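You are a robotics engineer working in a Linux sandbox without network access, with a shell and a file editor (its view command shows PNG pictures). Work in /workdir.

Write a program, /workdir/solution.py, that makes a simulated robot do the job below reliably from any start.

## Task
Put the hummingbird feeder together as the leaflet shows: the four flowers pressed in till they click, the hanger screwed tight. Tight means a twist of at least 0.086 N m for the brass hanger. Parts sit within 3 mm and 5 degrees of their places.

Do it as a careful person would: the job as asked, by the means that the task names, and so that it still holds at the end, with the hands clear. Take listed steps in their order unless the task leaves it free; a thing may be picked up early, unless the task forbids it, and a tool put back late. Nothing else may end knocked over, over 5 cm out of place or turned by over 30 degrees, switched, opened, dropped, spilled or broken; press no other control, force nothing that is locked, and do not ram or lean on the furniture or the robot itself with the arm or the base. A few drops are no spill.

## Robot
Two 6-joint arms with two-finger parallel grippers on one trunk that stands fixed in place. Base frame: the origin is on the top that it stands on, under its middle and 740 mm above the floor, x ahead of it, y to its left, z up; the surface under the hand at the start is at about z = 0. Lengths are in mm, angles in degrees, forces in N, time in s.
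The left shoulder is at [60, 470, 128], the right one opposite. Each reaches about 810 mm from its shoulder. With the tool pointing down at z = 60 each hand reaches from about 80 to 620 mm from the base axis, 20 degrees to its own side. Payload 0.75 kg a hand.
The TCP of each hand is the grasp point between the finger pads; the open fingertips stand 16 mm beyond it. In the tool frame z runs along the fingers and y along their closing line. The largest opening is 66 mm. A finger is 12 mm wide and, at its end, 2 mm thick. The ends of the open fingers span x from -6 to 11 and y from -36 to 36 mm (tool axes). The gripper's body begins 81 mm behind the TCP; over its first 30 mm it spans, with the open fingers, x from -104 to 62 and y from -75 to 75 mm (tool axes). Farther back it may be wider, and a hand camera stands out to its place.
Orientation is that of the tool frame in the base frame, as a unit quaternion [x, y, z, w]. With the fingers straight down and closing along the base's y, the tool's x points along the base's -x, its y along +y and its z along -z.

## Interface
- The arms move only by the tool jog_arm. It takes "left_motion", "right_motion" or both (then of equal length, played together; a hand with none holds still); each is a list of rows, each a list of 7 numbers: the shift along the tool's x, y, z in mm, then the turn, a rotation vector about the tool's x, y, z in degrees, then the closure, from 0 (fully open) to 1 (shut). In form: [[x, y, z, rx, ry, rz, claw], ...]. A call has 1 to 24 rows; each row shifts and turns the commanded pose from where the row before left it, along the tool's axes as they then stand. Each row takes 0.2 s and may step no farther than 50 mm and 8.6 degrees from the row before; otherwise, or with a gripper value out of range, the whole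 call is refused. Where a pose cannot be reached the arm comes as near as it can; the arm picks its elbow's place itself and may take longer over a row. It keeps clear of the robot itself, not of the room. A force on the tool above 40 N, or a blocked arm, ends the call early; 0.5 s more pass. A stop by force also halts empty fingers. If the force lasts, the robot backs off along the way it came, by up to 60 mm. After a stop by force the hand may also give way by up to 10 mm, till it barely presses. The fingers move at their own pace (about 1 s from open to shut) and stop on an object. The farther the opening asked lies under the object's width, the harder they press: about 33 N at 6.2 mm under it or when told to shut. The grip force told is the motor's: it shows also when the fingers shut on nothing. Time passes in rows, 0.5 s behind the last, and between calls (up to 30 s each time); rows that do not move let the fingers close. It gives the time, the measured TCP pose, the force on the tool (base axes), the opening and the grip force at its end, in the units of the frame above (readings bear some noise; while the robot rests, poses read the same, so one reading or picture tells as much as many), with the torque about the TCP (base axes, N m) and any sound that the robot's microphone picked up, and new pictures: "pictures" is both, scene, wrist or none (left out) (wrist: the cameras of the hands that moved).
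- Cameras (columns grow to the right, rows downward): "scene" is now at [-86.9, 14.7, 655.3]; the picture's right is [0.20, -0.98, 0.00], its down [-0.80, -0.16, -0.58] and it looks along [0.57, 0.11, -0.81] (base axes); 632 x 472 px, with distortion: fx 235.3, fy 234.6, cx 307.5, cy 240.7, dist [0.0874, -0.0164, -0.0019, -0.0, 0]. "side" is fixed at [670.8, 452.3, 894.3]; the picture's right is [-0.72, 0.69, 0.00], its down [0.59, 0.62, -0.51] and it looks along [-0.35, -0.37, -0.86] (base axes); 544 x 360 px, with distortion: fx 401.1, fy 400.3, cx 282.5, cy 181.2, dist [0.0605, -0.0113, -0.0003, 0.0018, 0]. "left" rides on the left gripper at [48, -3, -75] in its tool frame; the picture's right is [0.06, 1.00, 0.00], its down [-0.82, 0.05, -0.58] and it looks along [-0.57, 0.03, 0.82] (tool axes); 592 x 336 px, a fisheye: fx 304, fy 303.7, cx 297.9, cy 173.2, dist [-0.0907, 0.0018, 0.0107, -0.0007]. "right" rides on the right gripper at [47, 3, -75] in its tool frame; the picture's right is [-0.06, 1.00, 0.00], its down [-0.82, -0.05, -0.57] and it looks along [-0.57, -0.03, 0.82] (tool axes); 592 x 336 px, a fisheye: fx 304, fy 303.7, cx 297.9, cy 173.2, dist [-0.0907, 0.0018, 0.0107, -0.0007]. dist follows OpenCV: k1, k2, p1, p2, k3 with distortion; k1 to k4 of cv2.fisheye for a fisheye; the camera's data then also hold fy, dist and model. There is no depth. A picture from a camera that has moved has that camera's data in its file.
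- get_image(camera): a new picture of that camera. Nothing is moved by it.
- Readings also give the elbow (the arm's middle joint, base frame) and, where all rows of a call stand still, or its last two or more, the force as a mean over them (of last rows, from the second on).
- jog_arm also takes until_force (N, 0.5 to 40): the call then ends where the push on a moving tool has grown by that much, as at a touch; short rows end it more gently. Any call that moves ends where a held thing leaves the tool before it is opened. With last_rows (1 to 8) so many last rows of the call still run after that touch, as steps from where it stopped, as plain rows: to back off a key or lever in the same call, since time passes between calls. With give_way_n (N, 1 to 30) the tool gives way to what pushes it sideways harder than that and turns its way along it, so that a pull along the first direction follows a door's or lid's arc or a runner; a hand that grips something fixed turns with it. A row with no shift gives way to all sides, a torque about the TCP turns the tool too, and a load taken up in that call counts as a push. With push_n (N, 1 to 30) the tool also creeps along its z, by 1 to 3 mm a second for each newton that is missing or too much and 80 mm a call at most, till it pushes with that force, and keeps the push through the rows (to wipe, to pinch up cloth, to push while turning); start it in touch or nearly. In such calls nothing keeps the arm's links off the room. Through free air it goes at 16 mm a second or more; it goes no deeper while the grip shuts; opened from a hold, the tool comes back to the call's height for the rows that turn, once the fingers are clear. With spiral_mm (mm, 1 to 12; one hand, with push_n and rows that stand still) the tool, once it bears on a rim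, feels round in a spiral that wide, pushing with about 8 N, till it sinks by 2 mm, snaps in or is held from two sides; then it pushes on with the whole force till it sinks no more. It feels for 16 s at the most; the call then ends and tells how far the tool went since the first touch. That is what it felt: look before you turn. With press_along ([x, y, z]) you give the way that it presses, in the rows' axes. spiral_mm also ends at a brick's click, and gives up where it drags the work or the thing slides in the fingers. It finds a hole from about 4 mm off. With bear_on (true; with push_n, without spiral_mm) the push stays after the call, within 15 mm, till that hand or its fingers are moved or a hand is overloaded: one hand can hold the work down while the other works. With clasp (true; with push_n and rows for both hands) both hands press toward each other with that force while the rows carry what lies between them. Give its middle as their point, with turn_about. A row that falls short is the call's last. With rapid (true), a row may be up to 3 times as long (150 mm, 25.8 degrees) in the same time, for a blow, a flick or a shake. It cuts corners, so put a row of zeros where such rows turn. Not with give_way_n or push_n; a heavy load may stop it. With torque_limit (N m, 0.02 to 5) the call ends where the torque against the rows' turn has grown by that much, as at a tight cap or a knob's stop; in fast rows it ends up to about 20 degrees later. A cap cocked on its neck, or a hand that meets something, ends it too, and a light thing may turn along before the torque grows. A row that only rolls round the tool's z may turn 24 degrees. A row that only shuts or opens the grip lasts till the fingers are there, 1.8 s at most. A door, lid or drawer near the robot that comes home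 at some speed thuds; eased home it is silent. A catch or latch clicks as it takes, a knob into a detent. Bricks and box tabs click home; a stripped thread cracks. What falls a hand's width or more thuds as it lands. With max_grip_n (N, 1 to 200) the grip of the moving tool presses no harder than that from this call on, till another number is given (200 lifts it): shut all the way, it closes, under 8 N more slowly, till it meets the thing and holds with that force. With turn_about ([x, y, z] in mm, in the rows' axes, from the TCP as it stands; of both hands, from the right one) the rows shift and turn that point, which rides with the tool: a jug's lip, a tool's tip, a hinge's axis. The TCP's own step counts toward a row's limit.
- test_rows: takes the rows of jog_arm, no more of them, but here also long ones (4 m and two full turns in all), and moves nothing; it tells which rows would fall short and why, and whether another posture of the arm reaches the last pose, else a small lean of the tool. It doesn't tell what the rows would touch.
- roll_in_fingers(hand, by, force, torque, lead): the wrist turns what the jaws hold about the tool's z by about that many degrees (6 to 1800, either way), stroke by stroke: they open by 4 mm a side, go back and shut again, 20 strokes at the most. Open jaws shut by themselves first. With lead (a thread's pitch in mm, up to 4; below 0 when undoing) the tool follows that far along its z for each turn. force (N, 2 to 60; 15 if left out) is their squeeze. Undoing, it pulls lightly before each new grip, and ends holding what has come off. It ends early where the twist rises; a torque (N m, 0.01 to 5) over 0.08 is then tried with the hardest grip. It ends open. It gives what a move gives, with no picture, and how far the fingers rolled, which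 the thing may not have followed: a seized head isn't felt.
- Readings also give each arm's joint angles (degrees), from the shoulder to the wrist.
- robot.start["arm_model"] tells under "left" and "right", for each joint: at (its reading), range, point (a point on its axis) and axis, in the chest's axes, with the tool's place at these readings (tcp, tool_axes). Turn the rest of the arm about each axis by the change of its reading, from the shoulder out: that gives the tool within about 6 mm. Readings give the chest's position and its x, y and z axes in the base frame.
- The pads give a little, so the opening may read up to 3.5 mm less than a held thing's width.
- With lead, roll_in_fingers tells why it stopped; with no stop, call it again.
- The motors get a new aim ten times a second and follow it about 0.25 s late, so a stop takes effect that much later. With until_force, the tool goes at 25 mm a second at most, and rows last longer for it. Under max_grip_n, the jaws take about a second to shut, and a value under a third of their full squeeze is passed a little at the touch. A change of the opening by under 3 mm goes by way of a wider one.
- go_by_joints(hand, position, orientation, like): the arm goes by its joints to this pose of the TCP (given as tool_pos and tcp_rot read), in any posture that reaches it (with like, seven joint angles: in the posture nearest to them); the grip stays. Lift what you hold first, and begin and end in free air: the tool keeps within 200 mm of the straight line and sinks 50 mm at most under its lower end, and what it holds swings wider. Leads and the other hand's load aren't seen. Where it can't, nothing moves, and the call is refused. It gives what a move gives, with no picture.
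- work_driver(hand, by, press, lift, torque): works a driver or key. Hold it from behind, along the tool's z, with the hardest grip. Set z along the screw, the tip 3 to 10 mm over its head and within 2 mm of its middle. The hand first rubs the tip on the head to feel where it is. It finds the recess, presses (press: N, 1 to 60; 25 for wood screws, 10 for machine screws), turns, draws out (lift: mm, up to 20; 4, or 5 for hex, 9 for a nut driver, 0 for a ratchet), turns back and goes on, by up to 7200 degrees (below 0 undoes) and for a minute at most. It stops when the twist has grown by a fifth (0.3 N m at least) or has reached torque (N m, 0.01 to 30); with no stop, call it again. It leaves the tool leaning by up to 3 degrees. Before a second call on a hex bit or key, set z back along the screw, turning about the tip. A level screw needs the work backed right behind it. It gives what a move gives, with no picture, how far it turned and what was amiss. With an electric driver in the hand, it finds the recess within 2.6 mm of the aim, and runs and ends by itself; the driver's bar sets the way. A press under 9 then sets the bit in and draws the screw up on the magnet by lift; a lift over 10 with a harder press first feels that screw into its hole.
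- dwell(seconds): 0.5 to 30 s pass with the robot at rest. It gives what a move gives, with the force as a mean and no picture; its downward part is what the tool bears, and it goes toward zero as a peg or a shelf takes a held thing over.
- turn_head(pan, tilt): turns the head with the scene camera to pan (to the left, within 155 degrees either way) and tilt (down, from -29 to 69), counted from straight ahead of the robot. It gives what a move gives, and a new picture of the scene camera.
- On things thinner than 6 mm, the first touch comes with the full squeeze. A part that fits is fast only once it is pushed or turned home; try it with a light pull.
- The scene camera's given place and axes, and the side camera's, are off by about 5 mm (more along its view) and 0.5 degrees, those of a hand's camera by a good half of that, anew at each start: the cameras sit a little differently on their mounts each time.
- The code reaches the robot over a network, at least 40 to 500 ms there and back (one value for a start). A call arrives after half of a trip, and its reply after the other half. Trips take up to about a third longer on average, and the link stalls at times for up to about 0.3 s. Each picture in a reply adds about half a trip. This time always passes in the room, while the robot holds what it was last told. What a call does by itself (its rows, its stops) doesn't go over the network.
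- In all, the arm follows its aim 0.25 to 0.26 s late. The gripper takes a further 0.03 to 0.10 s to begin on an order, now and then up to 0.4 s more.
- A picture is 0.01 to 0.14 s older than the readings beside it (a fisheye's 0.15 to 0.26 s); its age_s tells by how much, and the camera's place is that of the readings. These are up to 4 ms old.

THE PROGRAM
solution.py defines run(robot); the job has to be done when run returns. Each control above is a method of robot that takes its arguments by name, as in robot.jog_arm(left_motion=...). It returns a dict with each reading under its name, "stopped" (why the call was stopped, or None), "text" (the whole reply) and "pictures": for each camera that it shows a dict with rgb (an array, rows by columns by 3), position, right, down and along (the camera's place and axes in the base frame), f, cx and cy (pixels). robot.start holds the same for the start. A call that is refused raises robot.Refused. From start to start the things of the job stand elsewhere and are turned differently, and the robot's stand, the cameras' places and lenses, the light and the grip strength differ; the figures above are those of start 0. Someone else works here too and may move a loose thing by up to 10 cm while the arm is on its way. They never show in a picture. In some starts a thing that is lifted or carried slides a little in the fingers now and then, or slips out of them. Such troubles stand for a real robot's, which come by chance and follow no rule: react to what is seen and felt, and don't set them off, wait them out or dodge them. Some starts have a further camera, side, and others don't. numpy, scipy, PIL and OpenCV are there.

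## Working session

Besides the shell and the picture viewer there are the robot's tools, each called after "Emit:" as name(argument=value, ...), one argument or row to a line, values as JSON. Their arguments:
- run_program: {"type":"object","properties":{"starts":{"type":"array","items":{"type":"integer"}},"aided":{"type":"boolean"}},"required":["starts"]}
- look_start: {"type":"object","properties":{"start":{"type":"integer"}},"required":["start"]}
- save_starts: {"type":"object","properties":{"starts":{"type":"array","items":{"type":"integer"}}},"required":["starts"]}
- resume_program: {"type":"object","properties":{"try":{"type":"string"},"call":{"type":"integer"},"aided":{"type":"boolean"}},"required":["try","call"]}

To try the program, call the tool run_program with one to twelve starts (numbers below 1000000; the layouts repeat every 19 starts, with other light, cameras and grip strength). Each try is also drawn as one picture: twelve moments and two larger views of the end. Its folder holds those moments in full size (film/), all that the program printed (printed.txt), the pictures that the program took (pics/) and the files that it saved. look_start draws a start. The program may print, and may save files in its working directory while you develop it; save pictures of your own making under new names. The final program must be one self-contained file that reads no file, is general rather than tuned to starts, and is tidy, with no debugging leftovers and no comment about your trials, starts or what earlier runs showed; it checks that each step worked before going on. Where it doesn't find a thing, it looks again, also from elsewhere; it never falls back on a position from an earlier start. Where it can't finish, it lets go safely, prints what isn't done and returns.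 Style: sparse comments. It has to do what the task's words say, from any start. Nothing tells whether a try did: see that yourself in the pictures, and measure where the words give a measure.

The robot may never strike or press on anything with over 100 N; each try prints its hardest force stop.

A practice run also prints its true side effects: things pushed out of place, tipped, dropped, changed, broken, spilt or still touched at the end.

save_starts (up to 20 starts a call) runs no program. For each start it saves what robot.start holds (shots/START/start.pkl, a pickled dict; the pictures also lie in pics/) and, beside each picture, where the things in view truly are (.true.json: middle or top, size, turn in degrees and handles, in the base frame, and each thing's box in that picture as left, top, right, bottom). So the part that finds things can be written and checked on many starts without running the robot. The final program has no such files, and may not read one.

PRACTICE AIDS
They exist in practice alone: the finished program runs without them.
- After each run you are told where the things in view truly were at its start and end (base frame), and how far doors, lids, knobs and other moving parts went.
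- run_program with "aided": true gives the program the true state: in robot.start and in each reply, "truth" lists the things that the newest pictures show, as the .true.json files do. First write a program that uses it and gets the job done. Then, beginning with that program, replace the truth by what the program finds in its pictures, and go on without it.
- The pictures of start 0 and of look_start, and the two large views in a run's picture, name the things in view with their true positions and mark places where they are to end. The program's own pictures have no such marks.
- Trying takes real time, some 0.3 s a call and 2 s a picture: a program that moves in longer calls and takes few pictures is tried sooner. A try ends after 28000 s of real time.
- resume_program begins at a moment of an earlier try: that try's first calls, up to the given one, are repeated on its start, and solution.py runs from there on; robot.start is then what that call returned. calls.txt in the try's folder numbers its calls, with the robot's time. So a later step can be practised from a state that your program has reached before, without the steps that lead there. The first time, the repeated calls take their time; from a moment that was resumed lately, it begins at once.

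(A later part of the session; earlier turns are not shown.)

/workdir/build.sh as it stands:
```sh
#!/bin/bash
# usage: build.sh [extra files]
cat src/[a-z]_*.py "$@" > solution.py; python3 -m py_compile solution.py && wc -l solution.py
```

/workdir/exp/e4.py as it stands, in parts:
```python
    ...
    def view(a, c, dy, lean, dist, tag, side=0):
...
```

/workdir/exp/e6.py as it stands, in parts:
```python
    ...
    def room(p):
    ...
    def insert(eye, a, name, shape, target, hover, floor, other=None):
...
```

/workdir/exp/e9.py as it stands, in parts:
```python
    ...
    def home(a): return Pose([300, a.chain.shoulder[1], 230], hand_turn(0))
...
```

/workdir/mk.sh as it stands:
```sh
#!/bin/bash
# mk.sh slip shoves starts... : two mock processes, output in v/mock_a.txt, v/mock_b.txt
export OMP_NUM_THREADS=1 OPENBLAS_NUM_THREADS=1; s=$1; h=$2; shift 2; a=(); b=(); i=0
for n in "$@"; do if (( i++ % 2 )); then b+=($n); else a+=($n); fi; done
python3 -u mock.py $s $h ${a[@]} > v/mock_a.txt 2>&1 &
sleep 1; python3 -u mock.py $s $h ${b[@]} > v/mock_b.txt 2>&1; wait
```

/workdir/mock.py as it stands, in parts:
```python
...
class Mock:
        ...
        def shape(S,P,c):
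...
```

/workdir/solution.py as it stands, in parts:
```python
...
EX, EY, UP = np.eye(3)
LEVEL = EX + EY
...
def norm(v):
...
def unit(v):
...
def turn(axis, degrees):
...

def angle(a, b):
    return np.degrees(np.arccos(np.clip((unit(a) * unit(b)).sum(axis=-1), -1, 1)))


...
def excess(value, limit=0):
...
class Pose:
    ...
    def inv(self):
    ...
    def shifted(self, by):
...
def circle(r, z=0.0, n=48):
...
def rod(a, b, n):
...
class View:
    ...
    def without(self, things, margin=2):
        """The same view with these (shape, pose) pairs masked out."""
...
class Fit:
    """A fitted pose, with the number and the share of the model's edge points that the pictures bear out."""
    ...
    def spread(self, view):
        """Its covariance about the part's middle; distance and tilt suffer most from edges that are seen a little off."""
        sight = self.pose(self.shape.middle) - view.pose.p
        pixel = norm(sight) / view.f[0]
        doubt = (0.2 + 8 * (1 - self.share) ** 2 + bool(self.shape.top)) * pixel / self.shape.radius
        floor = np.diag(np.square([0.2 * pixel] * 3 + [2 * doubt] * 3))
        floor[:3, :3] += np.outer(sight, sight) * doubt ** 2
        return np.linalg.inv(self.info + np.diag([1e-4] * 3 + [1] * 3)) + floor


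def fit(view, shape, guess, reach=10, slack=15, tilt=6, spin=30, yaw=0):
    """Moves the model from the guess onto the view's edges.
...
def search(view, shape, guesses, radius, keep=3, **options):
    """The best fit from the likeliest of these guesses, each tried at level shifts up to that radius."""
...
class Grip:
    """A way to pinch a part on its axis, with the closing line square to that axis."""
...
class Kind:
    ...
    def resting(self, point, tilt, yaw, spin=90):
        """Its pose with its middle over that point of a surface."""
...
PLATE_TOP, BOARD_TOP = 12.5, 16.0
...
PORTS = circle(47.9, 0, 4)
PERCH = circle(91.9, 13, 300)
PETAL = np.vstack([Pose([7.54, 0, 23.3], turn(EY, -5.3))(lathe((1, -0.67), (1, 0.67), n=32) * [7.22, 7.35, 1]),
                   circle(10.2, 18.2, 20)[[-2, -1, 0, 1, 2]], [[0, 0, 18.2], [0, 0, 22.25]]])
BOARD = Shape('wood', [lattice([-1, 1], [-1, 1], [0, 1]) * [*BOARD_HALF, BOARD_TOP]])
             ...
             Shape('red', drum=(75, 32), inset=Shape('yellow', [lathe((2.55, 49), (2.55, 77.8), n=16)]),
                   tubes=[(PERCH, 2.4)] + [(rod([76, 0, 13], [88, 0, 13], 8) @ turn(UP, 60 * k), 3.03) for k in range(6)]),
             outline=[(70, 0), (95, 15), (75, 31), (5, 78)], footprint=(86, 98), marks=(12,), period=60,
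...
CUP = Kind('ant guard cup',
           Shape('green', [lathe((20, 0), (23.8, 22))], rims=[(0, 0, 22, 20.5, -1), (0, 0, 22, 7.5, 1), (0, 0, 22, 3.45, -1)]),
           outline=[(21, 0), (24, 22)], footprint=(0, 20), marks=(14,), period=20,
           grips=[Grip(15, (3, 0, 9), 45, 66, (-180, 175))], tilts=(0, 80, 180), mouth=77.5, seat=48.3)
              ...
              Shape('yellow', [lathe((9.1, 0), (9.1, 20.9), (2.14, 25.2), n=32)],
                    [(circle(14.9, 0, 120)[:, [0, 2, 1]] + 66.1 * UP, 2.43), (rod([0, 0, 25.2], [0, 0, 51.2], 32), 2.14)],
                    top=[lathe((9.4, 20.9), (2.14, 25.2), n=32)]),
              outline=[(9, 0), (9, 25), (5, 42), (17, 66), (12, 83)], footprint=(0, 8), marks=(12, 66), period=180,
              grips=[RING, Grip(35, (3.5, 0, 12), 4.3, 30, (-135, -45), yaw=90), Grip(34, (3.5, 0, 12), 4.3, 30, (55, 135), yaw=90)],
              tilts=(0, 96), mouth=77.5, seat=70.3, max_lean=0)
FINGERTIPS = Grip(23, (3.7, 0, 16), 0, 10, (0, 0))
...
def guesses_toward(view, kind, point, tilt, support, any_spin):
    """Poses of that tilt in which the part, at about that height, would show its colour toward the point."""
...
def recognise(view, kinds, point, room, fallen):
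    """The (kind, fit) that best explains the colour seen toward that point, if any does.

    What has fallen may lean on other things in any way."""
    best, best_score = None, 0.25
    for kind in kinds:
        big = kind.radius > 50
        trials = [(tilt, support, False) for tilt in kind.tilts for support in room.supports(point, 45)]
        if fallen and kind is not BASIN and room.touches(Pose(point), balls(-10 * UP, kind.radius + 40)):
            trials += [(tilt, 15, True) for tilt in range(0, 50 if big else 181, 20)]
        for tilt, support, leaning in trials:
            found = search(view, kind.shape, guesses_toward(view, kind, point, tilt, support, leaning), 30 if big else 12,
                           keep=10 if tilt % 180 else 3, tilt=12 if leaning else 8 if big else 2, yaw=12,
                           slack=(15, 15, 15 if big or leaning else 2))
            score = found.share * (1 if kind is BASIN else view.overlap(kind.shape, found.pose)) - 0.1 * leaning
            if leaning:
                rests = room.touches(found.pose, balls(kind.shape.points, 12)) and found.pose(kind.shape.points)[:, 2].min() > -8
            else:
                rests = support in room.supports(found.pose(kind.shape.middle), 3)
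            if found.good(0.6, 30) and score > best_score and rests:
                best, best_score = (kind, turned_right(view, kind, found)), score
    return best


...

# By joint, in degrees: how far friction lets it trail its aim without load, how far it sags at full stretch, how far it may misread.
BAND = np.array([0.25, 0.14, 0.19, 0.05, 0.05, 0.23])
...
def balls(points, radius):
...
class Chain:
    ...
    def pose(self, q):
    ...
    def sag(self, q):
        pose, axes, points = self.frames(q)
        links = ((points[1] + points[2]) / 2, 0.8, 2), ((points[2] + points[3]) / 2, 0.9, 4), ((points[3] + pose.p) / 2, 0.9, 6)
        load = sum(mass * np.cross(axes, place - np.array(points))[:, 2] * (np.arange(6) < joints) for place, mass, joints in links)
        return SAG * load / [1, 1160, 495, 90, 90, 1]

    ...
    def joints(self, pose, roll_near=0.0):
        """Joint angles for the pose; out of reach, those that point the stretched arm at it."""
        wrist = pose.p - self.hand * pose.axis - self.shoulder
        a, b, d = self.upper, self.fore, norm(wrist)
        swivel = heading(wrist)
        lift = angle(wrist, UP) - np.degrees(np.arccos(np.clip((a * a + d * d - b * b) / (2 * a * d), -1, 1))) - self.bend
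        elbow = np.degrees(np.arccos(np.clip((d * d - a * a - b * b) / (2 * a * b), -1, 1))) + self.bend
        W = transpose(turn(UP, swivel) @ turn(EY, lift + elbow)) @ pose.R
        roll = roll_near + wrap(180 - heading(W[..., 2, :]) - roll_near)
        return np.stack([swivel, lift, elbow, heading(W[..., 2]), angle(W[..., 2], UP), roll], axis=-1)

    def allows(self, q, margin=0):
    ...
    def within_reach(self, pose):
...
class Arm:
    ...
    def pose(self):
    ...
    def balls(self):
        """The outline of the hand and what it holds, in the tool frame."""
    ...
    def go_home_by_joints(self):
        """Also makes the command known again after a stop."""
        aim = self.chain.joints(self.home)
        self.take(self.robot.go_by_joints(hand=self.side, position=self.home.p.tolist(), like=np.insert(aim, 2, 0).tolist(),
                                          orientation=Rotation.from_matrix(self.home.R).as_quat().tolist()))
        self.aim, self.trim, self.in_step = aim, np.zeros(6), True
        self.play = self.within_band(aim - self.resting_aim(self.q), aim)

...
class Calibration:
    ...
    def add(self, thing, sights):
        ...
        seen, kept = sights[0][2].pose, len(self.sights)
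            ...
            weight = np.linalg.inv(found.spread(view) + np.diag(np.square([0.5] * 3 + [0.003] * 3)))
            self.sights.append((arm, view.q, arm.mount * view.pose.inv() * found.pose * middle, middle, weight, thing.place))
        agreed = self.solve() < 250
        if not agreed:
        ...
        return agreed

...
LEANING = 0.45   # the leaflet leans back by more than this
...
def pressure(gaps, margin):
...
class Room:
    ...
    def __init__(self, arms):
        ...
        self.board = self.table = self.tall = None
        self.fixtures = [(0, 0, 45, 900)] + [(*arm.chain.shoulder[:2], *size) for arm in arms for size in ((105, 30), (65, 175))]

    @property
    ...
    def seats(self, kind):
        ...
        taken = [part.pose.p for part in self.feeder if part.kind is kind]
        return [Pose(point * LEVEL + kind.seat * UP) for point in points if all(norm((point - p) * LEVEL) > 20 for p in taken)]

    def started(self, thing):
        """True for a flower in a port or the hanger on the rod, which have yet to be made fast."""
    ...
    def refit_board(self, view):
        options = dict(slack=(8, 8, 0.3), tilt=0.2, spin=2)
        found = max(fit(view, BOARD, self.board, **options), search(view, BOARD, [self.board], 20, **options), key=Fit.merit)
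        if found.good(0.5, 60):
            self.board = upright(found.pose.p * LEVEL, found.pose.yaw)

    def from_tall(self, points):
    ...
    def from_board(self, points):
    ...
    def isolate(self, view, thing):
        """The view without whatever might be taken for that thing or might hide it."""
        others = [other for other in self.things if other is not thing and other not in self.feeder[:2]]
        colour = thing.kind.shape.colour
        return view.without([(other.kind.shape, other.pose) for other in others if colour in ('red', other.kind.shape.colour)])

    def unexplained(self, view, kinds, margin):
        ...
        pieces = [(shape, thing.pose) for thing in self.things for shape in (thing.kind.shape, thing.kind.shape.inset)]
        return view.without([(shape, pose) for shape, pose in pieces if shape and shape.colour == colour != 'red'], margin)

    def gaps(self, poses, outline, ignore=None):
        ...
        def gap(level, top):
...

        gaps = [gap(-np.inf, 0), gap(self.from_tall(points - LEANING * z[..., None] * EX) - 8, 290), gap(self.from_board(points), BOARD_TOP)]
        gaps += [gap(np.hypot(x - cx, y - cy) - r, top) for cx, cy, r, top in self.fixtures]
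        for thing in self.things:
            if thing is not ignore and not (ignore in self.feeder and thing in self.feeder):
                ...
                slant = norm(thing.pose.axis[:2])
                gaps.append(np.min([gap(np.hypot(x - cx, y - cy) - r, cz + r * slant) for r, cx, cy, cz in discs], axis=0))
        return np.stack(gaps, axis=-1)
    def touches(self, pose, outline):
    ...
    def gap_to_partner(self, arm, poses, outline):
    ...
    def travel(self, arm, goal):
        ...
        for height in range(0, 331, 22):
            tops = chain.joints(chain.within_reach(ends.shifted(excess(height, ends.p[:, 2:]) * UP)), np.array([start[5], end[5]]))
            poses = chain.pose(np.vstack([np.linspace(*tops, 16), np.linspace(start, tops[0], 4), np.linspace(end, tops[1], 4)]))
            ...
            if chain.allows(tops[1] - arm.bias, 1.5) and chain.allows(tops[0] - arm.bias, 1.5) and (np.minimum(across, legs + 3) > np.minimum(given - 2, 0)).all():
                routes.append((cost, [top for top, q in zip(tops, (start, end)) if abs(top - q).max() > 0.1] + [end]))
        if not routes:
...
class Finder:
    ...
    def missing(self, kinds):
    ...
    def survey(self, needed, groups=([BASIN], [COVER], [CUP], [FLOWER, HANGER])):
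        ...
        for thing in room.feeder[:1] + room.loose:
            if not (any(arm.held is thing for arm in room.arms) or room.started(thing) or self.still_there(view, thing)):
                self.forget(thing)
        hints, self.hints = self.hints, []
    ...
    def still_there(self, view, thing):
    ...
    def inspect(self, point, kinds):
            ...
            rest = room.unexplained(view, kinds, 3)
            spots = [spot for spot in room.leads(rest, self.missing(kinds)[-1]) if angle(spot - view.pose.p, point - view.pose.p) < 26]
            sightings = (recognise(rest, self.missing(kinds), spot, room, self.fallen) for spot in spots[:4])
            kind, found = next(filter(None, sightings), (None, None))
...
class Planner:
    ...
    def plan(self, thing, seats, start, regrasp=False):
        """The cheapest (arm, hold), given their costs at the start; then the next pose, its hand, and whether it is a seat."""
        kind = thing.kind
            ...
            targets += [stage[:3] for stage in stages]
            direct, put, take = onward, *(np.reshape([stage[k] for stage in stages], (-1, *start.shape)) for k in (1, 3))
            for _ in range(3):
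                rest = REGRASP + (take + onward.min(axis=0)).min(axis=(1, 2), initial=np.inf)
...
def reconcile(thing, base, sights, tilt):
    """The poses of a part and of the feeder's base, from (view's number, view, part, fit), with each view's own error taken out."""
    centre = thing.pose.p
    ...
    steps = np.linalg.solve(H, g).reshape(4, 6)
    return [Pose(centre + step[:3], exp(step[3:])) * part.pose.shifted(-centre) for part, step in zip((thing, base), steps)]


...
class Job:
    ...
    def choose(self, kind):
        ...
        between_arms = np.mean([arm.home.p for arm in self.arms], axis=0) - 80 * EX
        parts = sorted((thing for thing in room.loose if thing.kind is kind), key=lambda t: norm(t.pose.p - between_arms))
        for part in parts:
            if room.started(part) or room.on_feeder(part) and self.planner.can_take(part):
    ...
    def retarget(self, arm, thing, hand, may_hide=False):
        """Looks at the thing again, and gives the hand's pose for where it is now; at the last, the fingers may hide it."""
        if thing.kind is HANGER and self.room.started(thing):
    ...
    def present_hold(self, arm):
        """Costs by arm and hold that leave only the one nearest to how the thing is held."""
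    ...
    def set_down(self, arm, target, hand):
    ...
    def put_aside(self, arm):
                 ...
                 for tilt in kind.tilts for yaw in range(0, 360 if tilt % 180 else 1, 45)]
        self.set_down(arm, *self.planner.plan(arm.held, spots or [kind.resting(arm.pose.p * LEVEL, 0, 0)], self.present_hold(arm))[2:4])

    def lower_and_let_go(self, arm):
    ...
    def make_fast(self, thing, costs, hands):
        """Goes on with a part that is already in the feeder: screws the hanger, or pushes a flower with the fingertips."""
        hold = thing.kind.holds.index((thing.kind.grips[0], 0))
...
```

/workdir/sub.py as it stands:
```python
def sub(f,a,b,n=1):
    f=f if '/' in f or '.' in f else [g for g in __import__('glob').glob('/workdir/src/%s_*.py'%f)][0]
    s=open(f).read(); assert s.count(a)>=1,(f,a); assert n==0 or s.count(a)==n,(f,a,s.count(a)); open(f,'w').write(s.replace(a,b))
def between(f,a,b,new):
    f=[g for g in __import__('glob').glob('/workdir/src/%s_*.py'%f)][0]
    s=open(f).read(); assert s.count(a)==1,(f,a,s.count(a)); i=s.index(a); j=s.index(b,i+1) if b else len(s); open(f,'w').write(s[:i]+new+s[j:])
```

```bash
cd /workdir; cp solution.py v/before_tidy.py; cat > e1.py <<'EOF'
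from sub import *
sub('b','''"""Its covariance about the part's middle; distance and tilt suffer most from edges that are seen a little off."""''','''"""Its covariance about the part's middle; edges seen a little off tell most on distance and tilt."""''')
sub('c',"PERCH = circle(91.9, 13, 300)\n","PERCH = circle(91.9, 13, 300)\nSPOKE = rod([76, 0, 13], [88, 0, 13], 8)\n")
sub('c',"[(rod([76, 0, 13], [88, 0, 13], 8) @ turn(UP, 60 * k), 3.03)","[(SPOKE @ turn(UP, 60 * k), 3.03)")
sub('c',"(23.8, 22))], rims=","(23.8, 22))],\n                 rims=")
sub('c',"+ 66.1 * UP, 2.43), (rod(","+ 66.1 * UP, 2.43),\n                     (rod(")
sub('c',"yaw=90), Grip(34,","yaw=90),\n                     Grip(34,")
sub('c',"""            found = search(view, kind.shape, guesses_toward(view, kind, point, tilt, support, leaning), 30 if big else 12,
                           keep=10 if tilt % 180 else 3, tilt=12 if leaning else 8 if big else 2, yaw=12,
                           slack=(15, 15, 15 if big or leaning else 2))
""","""            guesses = guesses_toward(view, kind, point, tilt, support, leaning)
            found = search(view, kind.shape, guesses, 30 if big else 12, keep=10 if tilt % 180 else 3, yaw=12,
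                           tilt=12 if leaning else 8 if big else 2, slack=(15, 15, 15 if big or leaning else 2))
""")
sub('c',"""                rests = room.touches(found.pose, balls(kind.shape.points, 12)) and found.pose(kind.shape.points)[:, 2].min() > -8
""","""                lowest = found.pose(kind.shape.points)[:, 2].min()
                rests = room.touches(found.pose, balls(kind.shape.points, 12)) and lowest > -8
""")
sub('d',"# By joint, in degrees: how far friction lets it trail its aim without load, how far it sags at full stretch, how far it may misread.","# By joint, in degrees: how far friction lets it trail its aim, how far it sags at full stretch, how far it may misread.")
sub('d',"""        links = ((points[1] + points[2]) / 2, 0.8, 2), ((points[2] + points[3]) / 2, 0.9, 4), ((points[3] + pose.p) / 2, 0.9, 6)
        load = sum(mass * np.cross(axes, place - np.array(points))[:, 2] * (np.arange(6) < joints) for place, mass, joints in links)
""","""        links = (points[1], points[2], 0.8, 2), (points[2], points[3], 0.9, 4), (points[3], pose.p, 0.9, 6)
        load = sum(mass * np.cross(axes, (root + end) / 2 - np.array(points))[:, 2] * (np.arange(6) < joints)
                   for root, end, mass, joints in links)
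""")
sub('a',"""def angle(a, b):
    return np.degrees(np.arccos(np.clip((unit(a) * unit(b)).sum(axis=-1), -1, 1)))
""","""def arccos(cosine):
    return np.degrees(np.arccos(np.clip(cosine, -1, 1)))


def angle(a, b):
    return arccos((unit(a) * unit(b)).sum(axis=-1))
""")
sub('d',"np.degrees(np.arccos(np.clip((a * a + d * d - b * b) / (2 * a * d), -1, 1)))","arccos((a * a + d * d - b * b) / (2 * a * d))")
sub('d',"np.degrees(np.arccos(np.clip((d * d - a * a - b * b) / (2 * a * b), -1, 1)))","arccos((d * d - a * a - b * b) / (2 * a * b))")
sub('d',"""position=self.home.p.tolist(), like=np.insert(aim, 2, 0).tolist(),
                                          orientation=Rotation.from_matrix(self.home.R).as_quat().tolist()))""","""position=self.home.p.tolist(),
                                          orientation=Rotation.from_matrix(self.home.R).as_quat().tolist(),
                                          like=np.insert(aim, 2, 0).tolist()))""")
sub('d',"""            self.sights.append((arm, view.q, arm.mount * view.pose.inv() * found.pose * middle, middle, weight, thing.place))
""","""            in_hand = arm.mount * view.pose.inv() * found.pose * middle
            self.sights.append((arm, view.q, in_hand, middle, weight, thing.place))
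""")
sub('e',"""        self.fixtures = [(0, 0, 45, 900)] + [(*arm.chain.shoulder[:2], *size) for arm in arms for size in ((105, 30), (65, 175))]
""","""        # The trunk and the arms' feet, as (x, y, radius, top).
        self.fixtures = [(0, 0, 45, 900)]
        self.fixtures += [(*arm.chain.shoulder[:2], *size) for arm in arms for size in ((105, 30), (65, 175))]
""")
sub('e',"for point in points if all(norm((point - p)","for point in points\n                if all(norm((point - p)")
sub('e',"""        found = max(fit(view, BOARD, self.board, **options), search(view, BOARD, [self.board], 20, **options), key=Fit.merit)
""","""        fits = fit(view, BOARD, self.board, **options), search(view, BOARD, [self.board], 20, **options)
        found = max(fits, key=Fit.merit)
""")
sub('e',"""        others = [other for other in self.things if other is not thing and other not in self.feeder[:2]]
        colour = thing.kind.shape.colour
        return view.without([(other.kind.shape, other.pose) for other in others if colour in ('red', other.kind.shape.colour)])
""","""        others = [(other.kind.shape, other.pose) for other in self.things if other not in [thing] + self.feeder[:2]]
        return view.without([(shape, pose) for shape, pose in others if thing.shape.colour in ('red', shape.colour)])
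""")
sub('e',"""        return view.without([(shape, pose) for shape, pose in pieces if shape and shape.colour == colour != 'red'], margin)
""","""        alike = [(shape, pose) for shape, pose in pieces if shape and shape.colour == colour != 'red']
        return view.without(alike, margin)
""")
sub('e',"""        gaps = [gap(-np.inf, 0), gap(self.from_tall(points - LEANING * z[..., None] * EX) - 8, 290), gap(self.from_board(points), BOARD_TOP)]
        gaps += [gap(np.hypot(x - cx, y - cy) - r, top) for cx, cy, r, top in self.fixtures]
""","""        def to_post(cx, cy, radius, top):
            return gap(np.hypot(x - cx, y - cy) - radius, top)

        gaps = [gap(-np.inf, 0), gap(self.from_tall(points - LEANING * z[..., None] * EX) - 8, 290),
                gap(self.from_board(points), BOARD_TOP)] + [to_post(*fixture) for fixture in self.fixtures]
""")
sub('e',"[gap(np.hypot(x - cx, y - cy) - r, cz + r * slant) for r, cx, cy, cz in discs]","[to_post(cx, cy, r, cz + r * slant) for r, cx, cy, cz in discs]")
between('e',"            tops = chain.joints(chain.within_reach","                routes.append(","""            raised = chain.within_reach(ends.shifted(excess(height, ends.p[:, 2:]) * UP))
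            tops = chain.joints(raised, np.array([start[5], end[5]]))
            way = np.linspace(*tops, 16), np.linspace(start, tops[0], 4), np.linspace(end, tops[1], 4)
            poses = chain.pose(np.vstack(way))
            gaps = np.c_[self.gaps(poses, outline, arm.held), self.gap_to_partner(arm, poses, outline)]
            across, legs, given = gaps[:16].min(axis=0), gaps[16:].min(axis=0), gaps[[16, 20]].min(axis=0)
            cost = (height + pressure(across[:1], floor) + pressure(across[1:], 28)
                    + 10 * pressure(legs, np.minimum(given, 15)))
            clear = np.minimum(across, legs + 3) > np.minimum(given - 2, 0)
            if clear.all() and chain.allows(tops - arm.bias, 1.5).all():
""")
sub('e',"""            if not (any(arm.held is thing for arm in room.arms) or room.started(thing) or self.still_there(view, thing)):
""","""            held = any(arm.held is thing for arm in room.arms)
            if not (held or room.started(thing) or self.still_there(view, thing)):
""")
sub('e',"self.missing(kinds)[-1]) if angle(","self.missing(kinds)[-1])\n                     if angle(")
sub('f','''"""The cheapest (arm, hold), given their costs at the start; then the next pose, its hand, and whether it is a seat."""''','''"""Given the costs at the start: the arm, the hold, the next pose, its hand, and whether that is a seat."""''')
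sub('f',"""            direct, put, take = onward, *(np.reshape([stage[k] for stage in stages], (-1, *start.shape)) for k in (1, 3))
""","""            direct = onward
            put, take = (np.reshape([stage[k] for stage in stages], (-1, *start.shape)) for k in (1, 3))
""")
sub('g','''"""The poses of a part and of the feeder's base, from (view's number, view, part, fit), with each view's own error taken out."""''','''"""The poses of a part and of the feeder's base from (view's number, view, part, fit), less each view's error."""''')
sub('g',"* part.pose.shifted(-centre) for part, step","* part.pose.shifted(-centre)\n            for part, step")
sub('g',"if thing.kind is kind), key=lambda t: norm(t.pose.p - between_arms))","if thing.kind is kind),\n                       key=lambda thing: norm(thing.pose.p - between_arms))")
sub('g','''"""Looks at the thing again, and gives the hand's pose for where it is now; at the last, the fingers may hide it."""''','''"""Looks at the thing again, and gives the hand's pose for where it is now. Up close the fingers may hide it."""''')
sub('g',"""        self.set_down(arm, *self.planner.plan(arm.held, spots or [kind.resting(arm.pose.p * LEVEL, 0, 0)], self.present_hold(arm))[2:4])
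""","""        spots = spots or [kind.resting(arm.pose.p * LEVEL, 0, 0)]
        self.set_down(arm, *self.planner.plan(arm.held, spots, self.present_hold(arm))[2:4])
""")
sub('g','''"""Goes on with a part that is already in the feeder: screws the hanger, or pushes a flower with the fingertips."""''','''"""Goes on with a part that is in the feeder: screws the hanger, or pushes a flower with the fingertips."""''')
EOF
python3 e1.py; ./build.sh; python3 t38.py; awk 'length>120 {print FILENAME":"FNR": "length}' src/*.py; ./mk.sh 0.02 1 2 16 4 10; grep -n "== \|Setback\|Not done\|SLIP\|SHOVE\|TOUCH" v/mock_a.txt v/mock_b.txt | cut -c1-150 | head -50
```

```text
1801 solution.py
Counter({110: 59, 120: 3})
v/mock_a.txt:1:== start 2
v/mock_a.txt:7:   SLIP OUT flower
v/mock_a.txt:8:Setback: the right arm stopped: the held thing left the tool
v/mock_a.txt:9:   TOUCH 65 right flower -9.3 [233.04 -14.35  55.73] None
v/mock_a.txt:10:   TOUCH 76 right flower -3.5 [229.87 -15.77  61.52] None
v/mock_a.txt:14:   SHOVE basin
v/mock_a.txt:31:   SLIP OUT hanger
v/mock_a.txt:32:Setback: the right arm stopped: the held thing left the tool
v/mock_a.txt:33:   TOUCH 211 right hanger -6.7 [ 397.57 -279.77   91.42] None
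v/mock_a.txt:37:== end 2 on 8 turned 1647 clock 766 calls 335 pics 156 real 57 bias err 0.42
v/mock_a.txt:38:== start 4
v/mock_a.txt:44:   SHOVE basin
v/mock_a.txt:60:   SLIP OUT ant guard cup
v/mock_a.txt:61:Setback: the left arm stopped: the held thing left the tool
v/mock_a.txt:63:   TOUCH 177 right cover -9.3 [207.64   6.48  57.09] ant guard cup
v/mock_a.txt:66:   TOUCH 197 right table -11.6 [ 321.1  -432.5    17.92] hanger
v/mock_a.txt:71:== end 4 on 8 turned 1637 clock 727 calls 324 pics 145 real 47 bias err 0.42
v/mock_b.txt:1:== start 16
v/mock_b.txt:2:Setback: the views of the basin do not agree
v/mock_b.txt:21:   TOUCH 173 right table -11.6 [ 199.63 -262.34   21.11] hanger
v/mock_b.txt:22:   SLIP OUT hanger
v/mock_b.txt:23:Setback: the right arm stopped: the held thing left the tool
v/mock_b.txt:24:   SHOVE hanger
v/mock_b.txt:25:Setback: the hanger is not where it was
v/mock_b.txt:30:== end 16 on 8 turned 1634 clock 716 calls 313 pics 153 real 48 bias err 0.44
v/mock_b.txt:31:== start 10
v/mock_b.txt:32:   SHOVE basin
v/mock_b.txt:33:Setback: the basin is not properly gripped
v/mock_b.txt:38:Setback: the left arm cannot reach
v/mock_b.txt:43:   SLIP OUT flower
v/mock_b.txt:44:Setback: the left arm stopped: the held thing left the tool
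v/mock_b.txt:52:   SLIP OUT flower
v/mock_b.txt:53:Setback: the right arm stopped: the held thing left the tool
v/mock_b.txt:61:   SLIP OUT hanger
v/mock_b.txt:62:Setback: the right arm stopped: the held thing left the tool
v/mock_b.txt:66:== end 10 on 8 turned 1637 clock 845 calls 369 pics 173 real 62 bias err 0.46
```

```bash
cd /workdir; rm -rf old/src_018; cp -r src old/src_018; cp solution.py old/solution_018.py; grep -c "Logged\|DROP\|truth" solution.py
```

```text
0
```

Emit:
run_program(
  starts=[3002,3003,3004,3005,3006,3007,3008,3009,3010,3011,3012,3013],
)

```text
start 3002: the program ran to its end; ended at 597 s after 406 calls; force stops 0; side effects: none; picture: runs/018_start3002/film.png
truly, at the start (base frame, mm): feeder basin middle [440.0, 10.0, 39.0], turned 91.0 degrees; feeder cover middle [533.0, 336.0, 14.0], turned -132.0 degrees; ant guard cup middle [230.0, 251.0, 11.0], turned 48.0 degrees; brass hanger middle [263.0, -154.0, 42.0], turned -116.0 degrees; feeder flower middle [495.0, -237.0, 12.0], turned -26.0 degrees; feeder flower middle [479.0, -129.0, 12.0], turned 141.0 degrees; feeder flower middle [270.0, 10.0, 12.0], turned -39.0 degrees; feeder flower middle [238.0, -267.0, 12.0], turned 150.0 degrees; drying board middle [370.0, -280.0, 14.0], turned -90.0 degrees; feeder leaflet middle [651.0, -5.0, 133.0], turned -90.0 degrees
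truly, at the end (base frame, mm): feeder basin middle [243.0, -16.0, 39.0], turned 43.0 degrees; feeder cover middle [243.0, -16.0, 34.0], turned 133.0 degrees; ant guard cup middle [243.0, -16.0, 59.0], turned 14.0 degrees; brass hanger middle [243.0, -16.0, 111.0], turned -150.0 degrees; feeder flower middle [276.0, -51.0, 35.0], turned -113.0 degrees; feeder flower middle [278.0, 17.0, 35.0], turned 74.0 degrees; feeder flower middle [210.0, 19.0, 36.0], turned -80.0 degrees; feeder flower middle [208.0, -49.0, 35.0], turned 177.0 degrees; drying board middle [370.0, -280.0, 14.0], turned -90.0 degrees
Fitted the cover, 0.7 mm from its place.
Fitted the flower, 2.4 mm from its place.
Fitted the flower, 0.3 mm from its place.
Fitted the flower, 1.3 mm from its place.
Fitted the flower, 0.8 mm from its place.
Fitted the ant guard cup, 0.2 mm from its place.
Fitted the hanger, 0.3 mm from its place.
The feeder is put together.

start 3003: the program ran to its end; ended at 784 s after 446 calls; force stops 0; side effects: none; picture: runs/018_start3003/film.png
truly, at the start (base frame, mm): feeder basin middle [351.0, 80.0, 39.0], turned -38.0 degrees; feeder cover middle [306.0, 442.0, 14.0], turned -125.0 degrees; ant guard cup middle [132.0, 141.0, 11.0], turned 136.0 degrees; brass hanger middle [245.0, -99.0, 42.0], turned -54.0 degrees; feeder flower middle [479.0, -273.0, 12.0], turned 165.0 degrees; feeder flower middle [534.0, -28.0, 12.0], turned -167.0 degrees; feeder flower middle [241.0, -183.0, 12.0], turned -17.0 degrees; feeder flower middle [499.0, -217.0, 12.0], turned 159.0 degrees; drying board middle [370.0, -180.0, 14.0], turned -90.0 degrees; feeder leaflet middle [641.0, 309.0, 133.0], turned -86.0 degrees
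truly, at the end (base frame, mm): feeder basin middle [216.0, 13.0, 39.0], turned -76.0 degrees; feeder cover middle [217.0, 12.0, 34.0], turned 162.0 degrees; ant guard cup middle [217.0, 12.0, 59.0], turned 136.0 degrees; brass hanger middle [216.0, 13.0, 111.0], turned -150.0 degrees; feeder flower middle [202.0, -33.0, 35.0], turned -138.0 degrees; feeder flower middle [171.0, 27.0, 35.0], turned -63.0 degrees; feeder flower middle [232.0, 58.0, 35.0], turned 55.0 degrees; feeder flower middle [262.0, -3.0, 35.0], turned 135.0 degrees; drying board middle [370.0, -180.0, 14.0], turned -90.0 degrees; feeder leaflet middle [641.0, 309.0, 133.0], turned -86.0 degrees
Fitted the cover, 0.7 mm from its place.
Setback: the flower is not where it was
Fitted the flower, 1.5 mm from its place.
Fitted the flower, 1.8 mm from its place.
Fitted the flower, 1.4 mm from its place.
Setback: the flower is not where it was
Setback: the flower is not where it was
Fitted the flower, 1.5 mm from its place.
Fitted the ant guard cup, 0.5 mm from its place.
Fitted the hanger, 0.8 mm from its place.
The feeder is put together.

start 3004: the program ran to its end; ended at 657 s after 424 calls; force stops 0; side effects: none; picture: runs/018_start3004/film.png
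truly, at the start (base frame, mm): feeder basin middle [402.0, 85.0, 39.0], turned -21.0 degrees; feeder cover middle [413.0, 483.0, 14.0], turned 17.0 degrees; ant guard cup middle [376.0, 285.0, 11.0], turned -107.0 degrees; brass hanger middle [400.0, -278.0, 58.0], turned 50.0 degrees; feeder flower middle [248.0, -258.0, 12.0], turned -168.0 degrees; feeder flower middle [496.0, -118.0, 12.0], turned 142.0 degrees; feeder flower middle [253.0, -342.0, 12.0], turned 149.0 degrees; feeder flower middle [211.0, -93.0, 12.0], turned 151.0 degrees; drying board middle [370.0, -180.0, 14.0], turned -90.0 degrees; feeder leaflet middle [675.0, 286.0, 133.0], turned -93.0 degrees
truly, at the end (base frame, mm): feeder basin middle [217.0, -8.0, 39.0], turned -59.0 degrees; feeder cover middle [217.0, -8.0, 34.0], turned -57.0 degrees; ant guard cup middle [217.0, -7.0, 59.0], turned -173.0 degrees; brass hanger middle [217.0, -8.0, 111.0], turned 32.0 degrees; feeder flower middle [257.0, 18.0, 35.0], turned -45.0 degrees; feeder flower middle [243.0, -48.0, 35.0], turned -166.0 degrees; feeder flower middle [191.0, 33.0, 35.0], turned -148.0 degrees; feeder flower middle [176.0, -34.0, 35.0], turned 122.0 degrees; drying board middle [370.0, -180.0, 14.0], turned -90.0 degrees; feeder leaflet middle [675.0, 286.0, 133.0], turned -93.0 degrees
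Fitted the cover, 0.6 mm from its place.
Fitted the flower, 0.9 mm from its place.
Fitted the flower, 1.6 mm from its place.
Fitted the flower, 0.8 mm from its place.
Fitted the flower, 0.5 mm from its place.
Fitted the ant guard cup, 1.5 mm from its place.
Fitted the hanger, 0.7 mm from its place.
The feeder is put together.

start 3005: the program ran to its end; ended at 623 s after 416 calls; force stops 0; side effects: none; picture: runs/018_start3005/film.png
truly, at the start (base frame, mm): feeder basin middle [412.0, 108.0, 39.0], turned 106.0 degrees; feeder cover middle [366.0, 336.0, 14.0], turned -11.0 degrees; ant guard cup middle [229.0, 131.0, 11.0], turned -50.0 degrees; brass hanger middle [492.0, -130.0, 58.0], turned -130.0 degrees; feeder flower middle [176.0, -215.0, 12.0], turned -58.0 degrees; feeder flower middle [481.0, -51.0, 12.0], turned 12.0 degrees; feeder flower middle [196.0, 10.0, 12.0], turned 7.0 degrees; feeder flower middle [249.0, 30.0, 12.0], turned -80.0 degrees; drying board middle [429.0, -213.0, 14.0], turned -112.0 degrees; feeder leaflet middle [679.0, 279.0, 133.0], turned -86.0 degrees
truly, at the end (base frame, mm): feeder basin middle [225.0, -30.0, 39.0], turned 75.0 degrees; feeder cover middle [226.0, -29.0, 34.0], turned -45.0 degrees; ant guard cup middle [226.0, -29.0, 59.0], turned -68.0 degrees; brass hanger middle [225.0, -30.0, 111.0], turned -148.0 degrees; feeder flower middle [260.0, -63.0, 35.0], turned -51.0 degrees; feeder flower middle [192.0, 5.0, 35.0], turned -68.0 degrees; feeder flower middle [260.0, 5.0, 35.0], turned -45.0 degrees; feeder flower middle [192.0, -63.0, 35.0], turned -111.0 degrees; drying board middle [429.0, -213.0, 14.0], turned -112.0 degrees; feeder leaflet middle [679.0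, 279.0, 133.0], turned -86.0 degrees
Fitted the cover, 0.8 mm from its place.
Fitted the flower, 0.8 mm from its place.
Fitted the flower, 0.2 mm from its place.
Fitted the flower, 0.5 mm from its place.
Fitted the flower, 1.6 mm from its place.
Fitted the ant guard cup, 0.5 mm from its place.
Fitted the hanger, 0.2 mm from its place.
The feeder is put together.

start 3006: the program ran to its end; ended at 632 s after 434 calls; force stops 0; side effects: none; picture: runs/018_start3006/film.png
truly, at the start (base frame, mm): feeder basin middle [379.0, 40.0, 39.0], turned -40.0 degrees; feeder cover middle [366.0, 303.0, 14.0], turned -106.0 degrees; ant guard cup middle [195.0, 213.0, 11.0], turned -179.0 degrees; brass hanger middle [321.0, -431.0, 7.0], turned -8.0 degrees; feeder flower middle [200.0, -162.0, 12.0], turned 3.0 degrees; feeder flower middle [488.0, -372.0, 12.0], turned -152.0 degrees; feeder flower middle [174.0, -216.0, 12.0], turned -8.0 degrees; feeder flower middle [458.0, -152.0, 12.0], turned 34.0 degrees; drying board middle [351.0, -271.0, 14.0], turned -89.0 degrees; feeder leaflet middle [709.0, 126.0, 133.0], turned -89.0 degrees
truly, at the end (base frame, mm): feeder basin middle [237.0, -18.0, 39.0], turned -76.0 degrees; feeder cover middle [237.0, -19.0, 34.0], turned -167.0 degrees; ant guard cup middle [237.0, -18.0, 59.0], turned 113.0 degrees; brass hanger middle [237.0, -18.0, 111.0], turned 26.0 degrees; feeder flower middle [191.0, -30.0, 35.0], turned -11.0 degrees; feeder flower middle [248.0, -66.0, 35.0], turned -91.0 degrees; feeder flower middle [226.0, 28.0, 35.0], turned 3.0 degrees; feeder flower middle [284.0, -8.0, 35.0], turned 28.0 degrees; drying board middle [351.0, -271.0, 14.0], turned -89.0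 degrees
Fitted the cover, 0.8 mm from its place.
Fitted the flower, 0.5 mm from its place.
Fitted the flower, 1.0 mm from its place.
Fitted the flower, 0.5 mm from its place.
Fitted the flower, 1.1 mm from its place.
Fitted the ant guard cup, 1.0 mm from its place.
Fitted the hanger, 0.5 mm from its place.
The feeder is put together.

start 3007: the program ran to its end; ended at 764 s after 449 calls; force stops 0; side effects: none; picture: runs/018_start3007/film.png
truly, at the start (base frame, mm): feeder basin middle [372.0, 87.0, 39.0], turned 138.0 degrees; feeder cover middle [456.0, 388.0, 14.0], turned -61.0 degrees; ant guard cup middle [256.0, 344.0, 11.0], turned 160.0 degrees; brass hanger middle [382.0, -141.0, 58.0], turned 88.0 degrees; feeder flower middle [460.0, -356.0, 12.0], turned -163.0 degrees; feeder flower middle [238.0, -177.0, 12.0], turned 126.0 degrees; feeder flower middle [503.0, -161.0, 12.0], turned 90.0 degrees; feeder flower middle [499.0, -267.0, 12.0], turned -137.0 degrees; drying board middle [352.0, -197.0, 14.0], turned -95.0 degrees; feeder leaflet middle [692.0, 228.0, 133.0], turned -94.0 degrees
truly, at the end (base frame, mm): feeder basin middle [210.0, 3.0, 39.0], turned 104.0 degrees; feeder cover middle [210.0, 3.0, 34.0], turned -134.0 degrees; ant guard cup middle [210.0, 3.0, 59.0], turned 105.0 degrees; brass hanger middle [210.0, 3.0, 111.0], turned 31.0 degrees; feeder flower middle [175.0, 37.0, 35.0], turned -79.0 degrees; feeder flower middle [243.0, 38.0, 35.0], turned 29.0 degrees; feeder flower middle [176.0, -31.0, 35.0], turned 135.0 degrees; feeder flower middle [244.0, -30.0, 35.0], turned -80.0 degrees; drying board middle [352.0, -197.0, 14.0], turned -95.0 degrees
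Fitted the cover, 1.0 mm from its place.
Fitted the flower, 2.0 mm from its place.
Fitted the flower, 0.9 mm from its place.
Fitted the flower, 1.0 mm from its place.
Fitted the flower, 0.9 mm from its place.
Fitted the ant guard cup, 1.3 mm from its place.
Fitted the hanger, 0.7 mm from its place.
The feeder is put together.

start 3008: the program ran to its end; ended at 955 s after 629 calls; force stops 0; side effects: none; picture: runs/018_start3008/film.png
truly, at the start (base frame, mm): feeder basin middle [402.0, -95.0, 39.0], turned 88.0 degrees; feeder cover middle [380.0, 143.0, 14.0], turned 132.0 degrees; ant guard cup middle [154.0, 179.0, 11.0], turned 168.0 degrees; brass hanger middle [209.0, -300.0, 42.0], turned 160.0 degrees; feeder flower middle [211.0, -140.0, 12.0], turned 142.0 degrees; feeder flower middle [481.0, -364.0, 12.0], turned -77.0 degrees; feeder flower middle [262.0, -198.0, 12.0], turned -69.0 degrees; feeder flower middle [428.0, -288.0, 12.0], turned -46.0 degrees; feeder leaflet middle [618.0, -67.0, 133.0], turned -92.0 degrees; drying board middle [320.0, -330.0, 14.0], turned -90.0 degrees
truly, at the end (base frame, mm): feeder basin middle [222.0, 12.0, 39.0], turned 94.0 degrees; feeder cover middle [223.0, 13.0, 34.0], turned 96.0 degrees; ant guard cup middle [223.0, 13.0, 59.0], turned -171.0 degrees; brass hanger middle [222.0, 12.0, 111.0], turned -147.0 degrees; feeder flower middle [227.0, -35.0, 35.0], turned 124.0 degrees; feeder flower middle [270.0, 17.0, 35.0], turned -9.0 degrees; feeder flower middle [218.0, 60.0, 35.0], turned -88.0 degrees; feeder flower middle [175.0, 8.0, 35.0], turned 49.0 degrees; drying board middle [320.0, -330.0, 14.0], turned -90.0 degrees
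Fitted the cover, 0.4 mm from its place.
Fitted the flower, 0.6 mm from its place.
Setback: the flower is not where it was
Fitted the flower, 0.6 mm from its place.
Fitted the flower, 0.6 mm from its place.
Setback: no flower is to be seen
Setback: no flower is to be seen
Setback: no flower is to be seen
Fitted the flower, 0.9 mm from its place.
Fitted the ant guard cup, 0.4 mm from its place.
Fitted the hanger, 0.3 mm from its place.
The feeder is put together.

start 3009: the program ran to its end; ended at 653 s after 387 calls; force stops 0; side effects: none; picture: runs/018_start3009/film.png
truly, at the start (base frame, mm): feeder basin middle [218.0, 49.0, 39.0], turned -102.0 degrees; feeder cover middle [316.0, 280.0, 14.0], turned -101.0 degrees; ant guard cup middle [143.0, 259.0, 11.0], turned 160.0 degrees; brass hanger middle [237.0, -204.0, 58.0], turned 92.0 degrees; feeder flower middle [547.0, -119.0, 12.0], turned 24.0 degrees; feeder flower middle [409.0, -61.0, 12.0], turned 84.0 degrees; feeder flower middle [240.0, -125.0, 12.0], turned 91.0 degrees; feeder flower middle [384.0, 0.0, 12.0], turned 168.0 degrees; feeder leaflet middle [584.0, 268.0, 133.0], turned -86.0 degrees; drying board middle [283.0, -272.0, 14.0], turned -90.0 degrees
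truly, at the end (base frame, mm): feeder basin middle [225.0, 2.0, 39.0], turned -121.0 degrees; feeder cover middle [225.0, 2.0, 34.0], turned -153.0 degrees; ant guard cup middle [226.0, 2.0, 59.0], turned 117.0 degrees; brass hanger middle [225.0, 2.0, 111.0], turned 32.0 degrees; feeder flower middle [268.0, 23.0, 35.0], turned 17.0 degrees; feeder flower middle [247.0, -41.0, 35.0], turned 108.0 degrees; feeder flower middle [183.0, -20.0, 35.0], turned 103.0 degrees; feeder flower middle [204.0, 44.0, 35.0], turned 128.0 degrees; drying board middle [283.0, -272.0, 14.0], turned -90.0 degrees; feeder leaflet middle [584.0, 268.0, 133.0], turned -86.0 degrees
Fitted the cover, 0.9 mm from its place.
Fitted the flower, 0.8 mm from its place.
Fitted the flower, 0.8 mm from its place.
Fitted the flower, 0.8 mm from its place.
Fitted the flower, 0.6 mm from its place.
Fitted the ant guard cup, 1.5 mm from its place.
Fitted the hanger, 0.5 mm from its place.
The feeder is put together.

start 3010: the program ran to its end; ended at 681 s after 435 calls; force stops 0; side effects: none; picture: runs/018_start3010/film.png
truly, at the start (base frame, mm): feeder basin middle [444.0, 166.0, 39.0], turned -71.0 degrees; feeder cover middle [345.0, 431.0, 14.0], turned -59.0 degrees; ant guard cup middle [204.0, 234.0, 11.0], turned -2.0 degrees; brass hanger middle [411.0, -219.0, 58.0], turned 21.0 degrees; feeder flower middle [389.0, 11.0, 12.0], turned 12.0 degrees; feeder flower middle [128.0, -64.0, 12.0], turned -155.0 degrees; feeder flower middle [373.0, -383.0, 12.0], turned -146.0 degrees; feeder flower middle [530.0, -27.0, 12.0], turned 88.0 degrees; drying board middle [370.0, -180.0, 14.0], turned -90.0 degrees; feeder leaflet middle [704.0, 168.0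, 133.0], turned -85.0 degrees
truly, at the end (base frame, mm): feeder basin middle [215.0, 4.0, 39.0], turned -125.0 degrees; feeder cover middle [215.0, 4.0, 34.0], turned 172.0 degrees; ant guard cup middle [216.0, 4.0, 59.0], turned 3.0 degrees; brass hanger middle [215.0, 4.0, 111.0], turned 27.0 degrees; feeder flower middle [209.0, -44.0, 35.0], turned -32.0 degrees; feeder flower middle [222.0, 52.0, 35.0], turned -129.0 degrees; feeder flower middle [263.0, -3.0, 35.0], turned -130.0 degrees; feeder flower middle [168.0, 11.0, 35.0], turned 101.0 degrees; drying board middle [370.0, -180.0, 14.0], turned -90.0 degrees
Setback: the cover is not where it was
Fitted the cover, 1.1 mm from its place.
Fitted the flower, 1.0 mm from its place.
Fitted the flower, 1.0 mm from its place.
Fitted the flower, 1.9 mm from its place.
Fitted the flower, 0.2 mm from its place.
Fitted the ant guard cup, 1.0 mm from its place.
Fitted the hanger, 1.0 mm from its place.
The feeder is put together.

start 3011: the program ran to its end; ended at 787 s after 415 calls; force stops 0; side effects: none; picture: runs/018_start3011/film.png
truly, at the start (base frame, mm): feeder basin middle [391.0, 4.0, 39.0], turned 167.0 degrees; feeder cover middle [192.0, 300.0, 14.0], turned 137.0 degrees; ant guard cup middle [224.0, 36.0, 11.0], turned 179.0 degrees; brass hanger middle [490.0, -255.0, 42.0], turned -160.0 degrees; feeder flower middle [362.0, -145.0, 12.0], turned 90.0 degrees; feeder flower middle [214.0, -115.0, 12.0], turned -31.0 degrees; feeder flower middle [150.0, -229.0, 12.0], turned -36.0 degrees; feeder flower middle [480.0, -183.0, 12.0], turned 129.0 degrees; drying board middle [370.0, -280.0, 14.0], turned -90.0 degrees; feeder leaflet middle [702.0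, 88.0, 133.0], turned -88.0 degrees
truly, at the end (base frame, mm): feeder basin middle [346.0, -23.0, 39.0], turned 162.0 degrees; feeder cover middle [345.0, -24.0, 34.0], turned 133.0 degrees; ant guard cup middle [224.0, 36.0, 11.0], turned 179.0 degrees; brass hanger middle [490.0, -255.0, 42.0], turned -160.0 degrees; feeder flower middle [313.0, 11.0, 35.0], turned 100.0 degrees; feeder flower middle [310.0, -57.0, 35.0], turned -101.0 degrees; feeder flower middle [378.0, -59.0, 35.0], turned -122.0 degrees; feeder flower middle [480.0, -183.0, 12.0], turned 129.0 degrees; drying board middle [370.0, -280.0, 14.0], turned -90.0 degrees
Fitted the cover, 0.5 mm from its place.
Setback: the flower is not where it was
Fitted the flower, 1.0 mm from its place.
Setback: the flower has not clicked
Fitted the flower, 0.8 mm from its place.
Setback: the flower does not sit right
Setback: the flower does not sit right
Setback: the flower does not sit right
Setback: the flower does not sit right
Setback: the flower does not sit right
Setback: the flower does not sit right
Setback: the flower does not sit right
Setback: the flower does not sit right
Setback: the flower does not sit right
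Setback: the flower does not sit right
Setback: the flower does not sit right
Setback: the flower does not sit right
Not done: flower, flower, ant guard cup, hanger

start 3012: the program ran to its end; ended at 784 s after 474 calls; force stops 0; side effects: none; picture: runs/018_start3012/film.png
truly, at the start (base frame, mm): feeder basin middle [364.0, 141.0, 39.0], turned 79.0 degrees; feeder cover middle [356.0, 435.0, 14.0], turned 165.0 degrees; ant guard cup middle [107.0, 106.0, 11.0], turned -176.0 degrees; brass hanger middle [265.0, -272.0, 42.0], turned 140.0 degrees; feeder flower middle [466.0, -219.0, 12.0], turned -164.0 degrees; feeder flower middle [279.0, -37.0, 12.0], turned -86.0 degrees; feeder flower middle [491.0, -27.0, 12.0], turned 52.0 degrees; feeder flower middle [291.0, -66.0, 11.0], turned 11.0 degrees; drying board middle [370.0, -180.0, 14.0], turned -90.0 degrees; feeder leaflet middle [679.0, 297.0, 133.0], turned -88.0 degrees
truly, at the end (base frame, mm): feeder basin middle [210.0, -19.0, 39.0], turned 29.0 degrees; feeder cover middle [210.0, -19.0, 34.0], turned 90.0 degrees; ant guard cup middle [209.0, -19.0, 59.0], turned -169.0 degrees; brass hanger middle [210.0, -19.0, 111.0], turned -149.0 degrees; feeder flower middle [210.0, -67.0, 35.0], turned -107.0 degrees; feeder flower middle [210.0, 29.0, 35.0], turned -126.0 degrees; feeder flower middle [162.0, -20.0, 35.0], turned 63.0 degrees; feeder flower middle [258.0, -19.0, 35.0], turned 91.0 degrees; drying board middle [370.0, -180.0, 14.0], turned -90.0 degrees; feeder leaflet middle [679.0, 297.0, 133.0], turned -88.0 degrees
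Fitted the cover, 0.2 mm from its place.
Fitted the flower, 0.9 mm from its place.
Fitted the flower, 0.9 mm from its place.
Fitted the flower, 0.8 mm from its place.
Fitted the flower, 0.7 mm from its place.
Fitted the ant guard cup, 0.7 mm from its place.
Fitted the hanger, 0.8 mm from its place.
The feeder is put together.

start 3013: the program ran to its end; ended at 702 s after 430 calls; force stops 0; side effects: none; picture: runs/018_start3013/film.png
truly, at the start (base frame, mm): feeder basin middle [433.0, 145.0, 39.0], turned 83.0 degrees; feeder cover middle [390.0, 398.0, 14.0], turned -159.0 degrees; ant guard cup middle [156.0, 196.0, 11.0], turned 71.0 degrees; brass hanger middle [485.0, -234.0, 58.0], turned -126.0 degrees; feeder flower middle [266.0, -10.0, 12.0], turned -16.0 degrees; feeder flower middle [353.0, -30.0, 12.0], turned -146.0 degrees; feeder flower middle [265.0, -308.0, 12.0], turned 59.0 degrees; feeder flower middle [174.0, -168.0, 12.0], turned -87.0 degrees; drying board middle [431.0, -217.0, 14.0], turned -99.0 degrees; feeder leaflet middle [705.0, 127.0, 133.0], turned -92.0 degrees
truly, at the end (base frame, mm): feeder basin middle [224.0, -22.0, 39.0], turned -4.0 degrees; feeder cover middle [224.0, -22.0, 34.0], turned 86.0 degrees; ant guard cup middle [224.0, -22.0, 59.0], turned 89.0 degrees; brass hanger middle [224.0, -22.0, 111.0], turned -151.0 degrees; feeder flower middle [221.0, -70.0, 35.0], turned 15.0 degrees; feeder flower middle [228.0, 26.0, 35.0], turned -115.0 degrees; feeder flower middle [177.0, -19.0, 35.0], turned 59.0 degrees; feeder flower middle [272.0, -26.0, 35.0], turned -132.0 degrees; drying board middle [431.0, -217.0, 14.0], turned -99.0 degrees
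Fitted the cover, 0.2 mm from its place.
Fitted the flower, 1.4 mm from its place.
Fitted the flower, 0.6 mm from its place.
Fitted the flower, 0.8 mm from its place.
Fitted the flower, 0.9 mm from its place.
Fitted the ant guard cup, 0.6 mm from its place.
Fitted the hanger, 1.1 mm from its place.
The feeder is put together.
```

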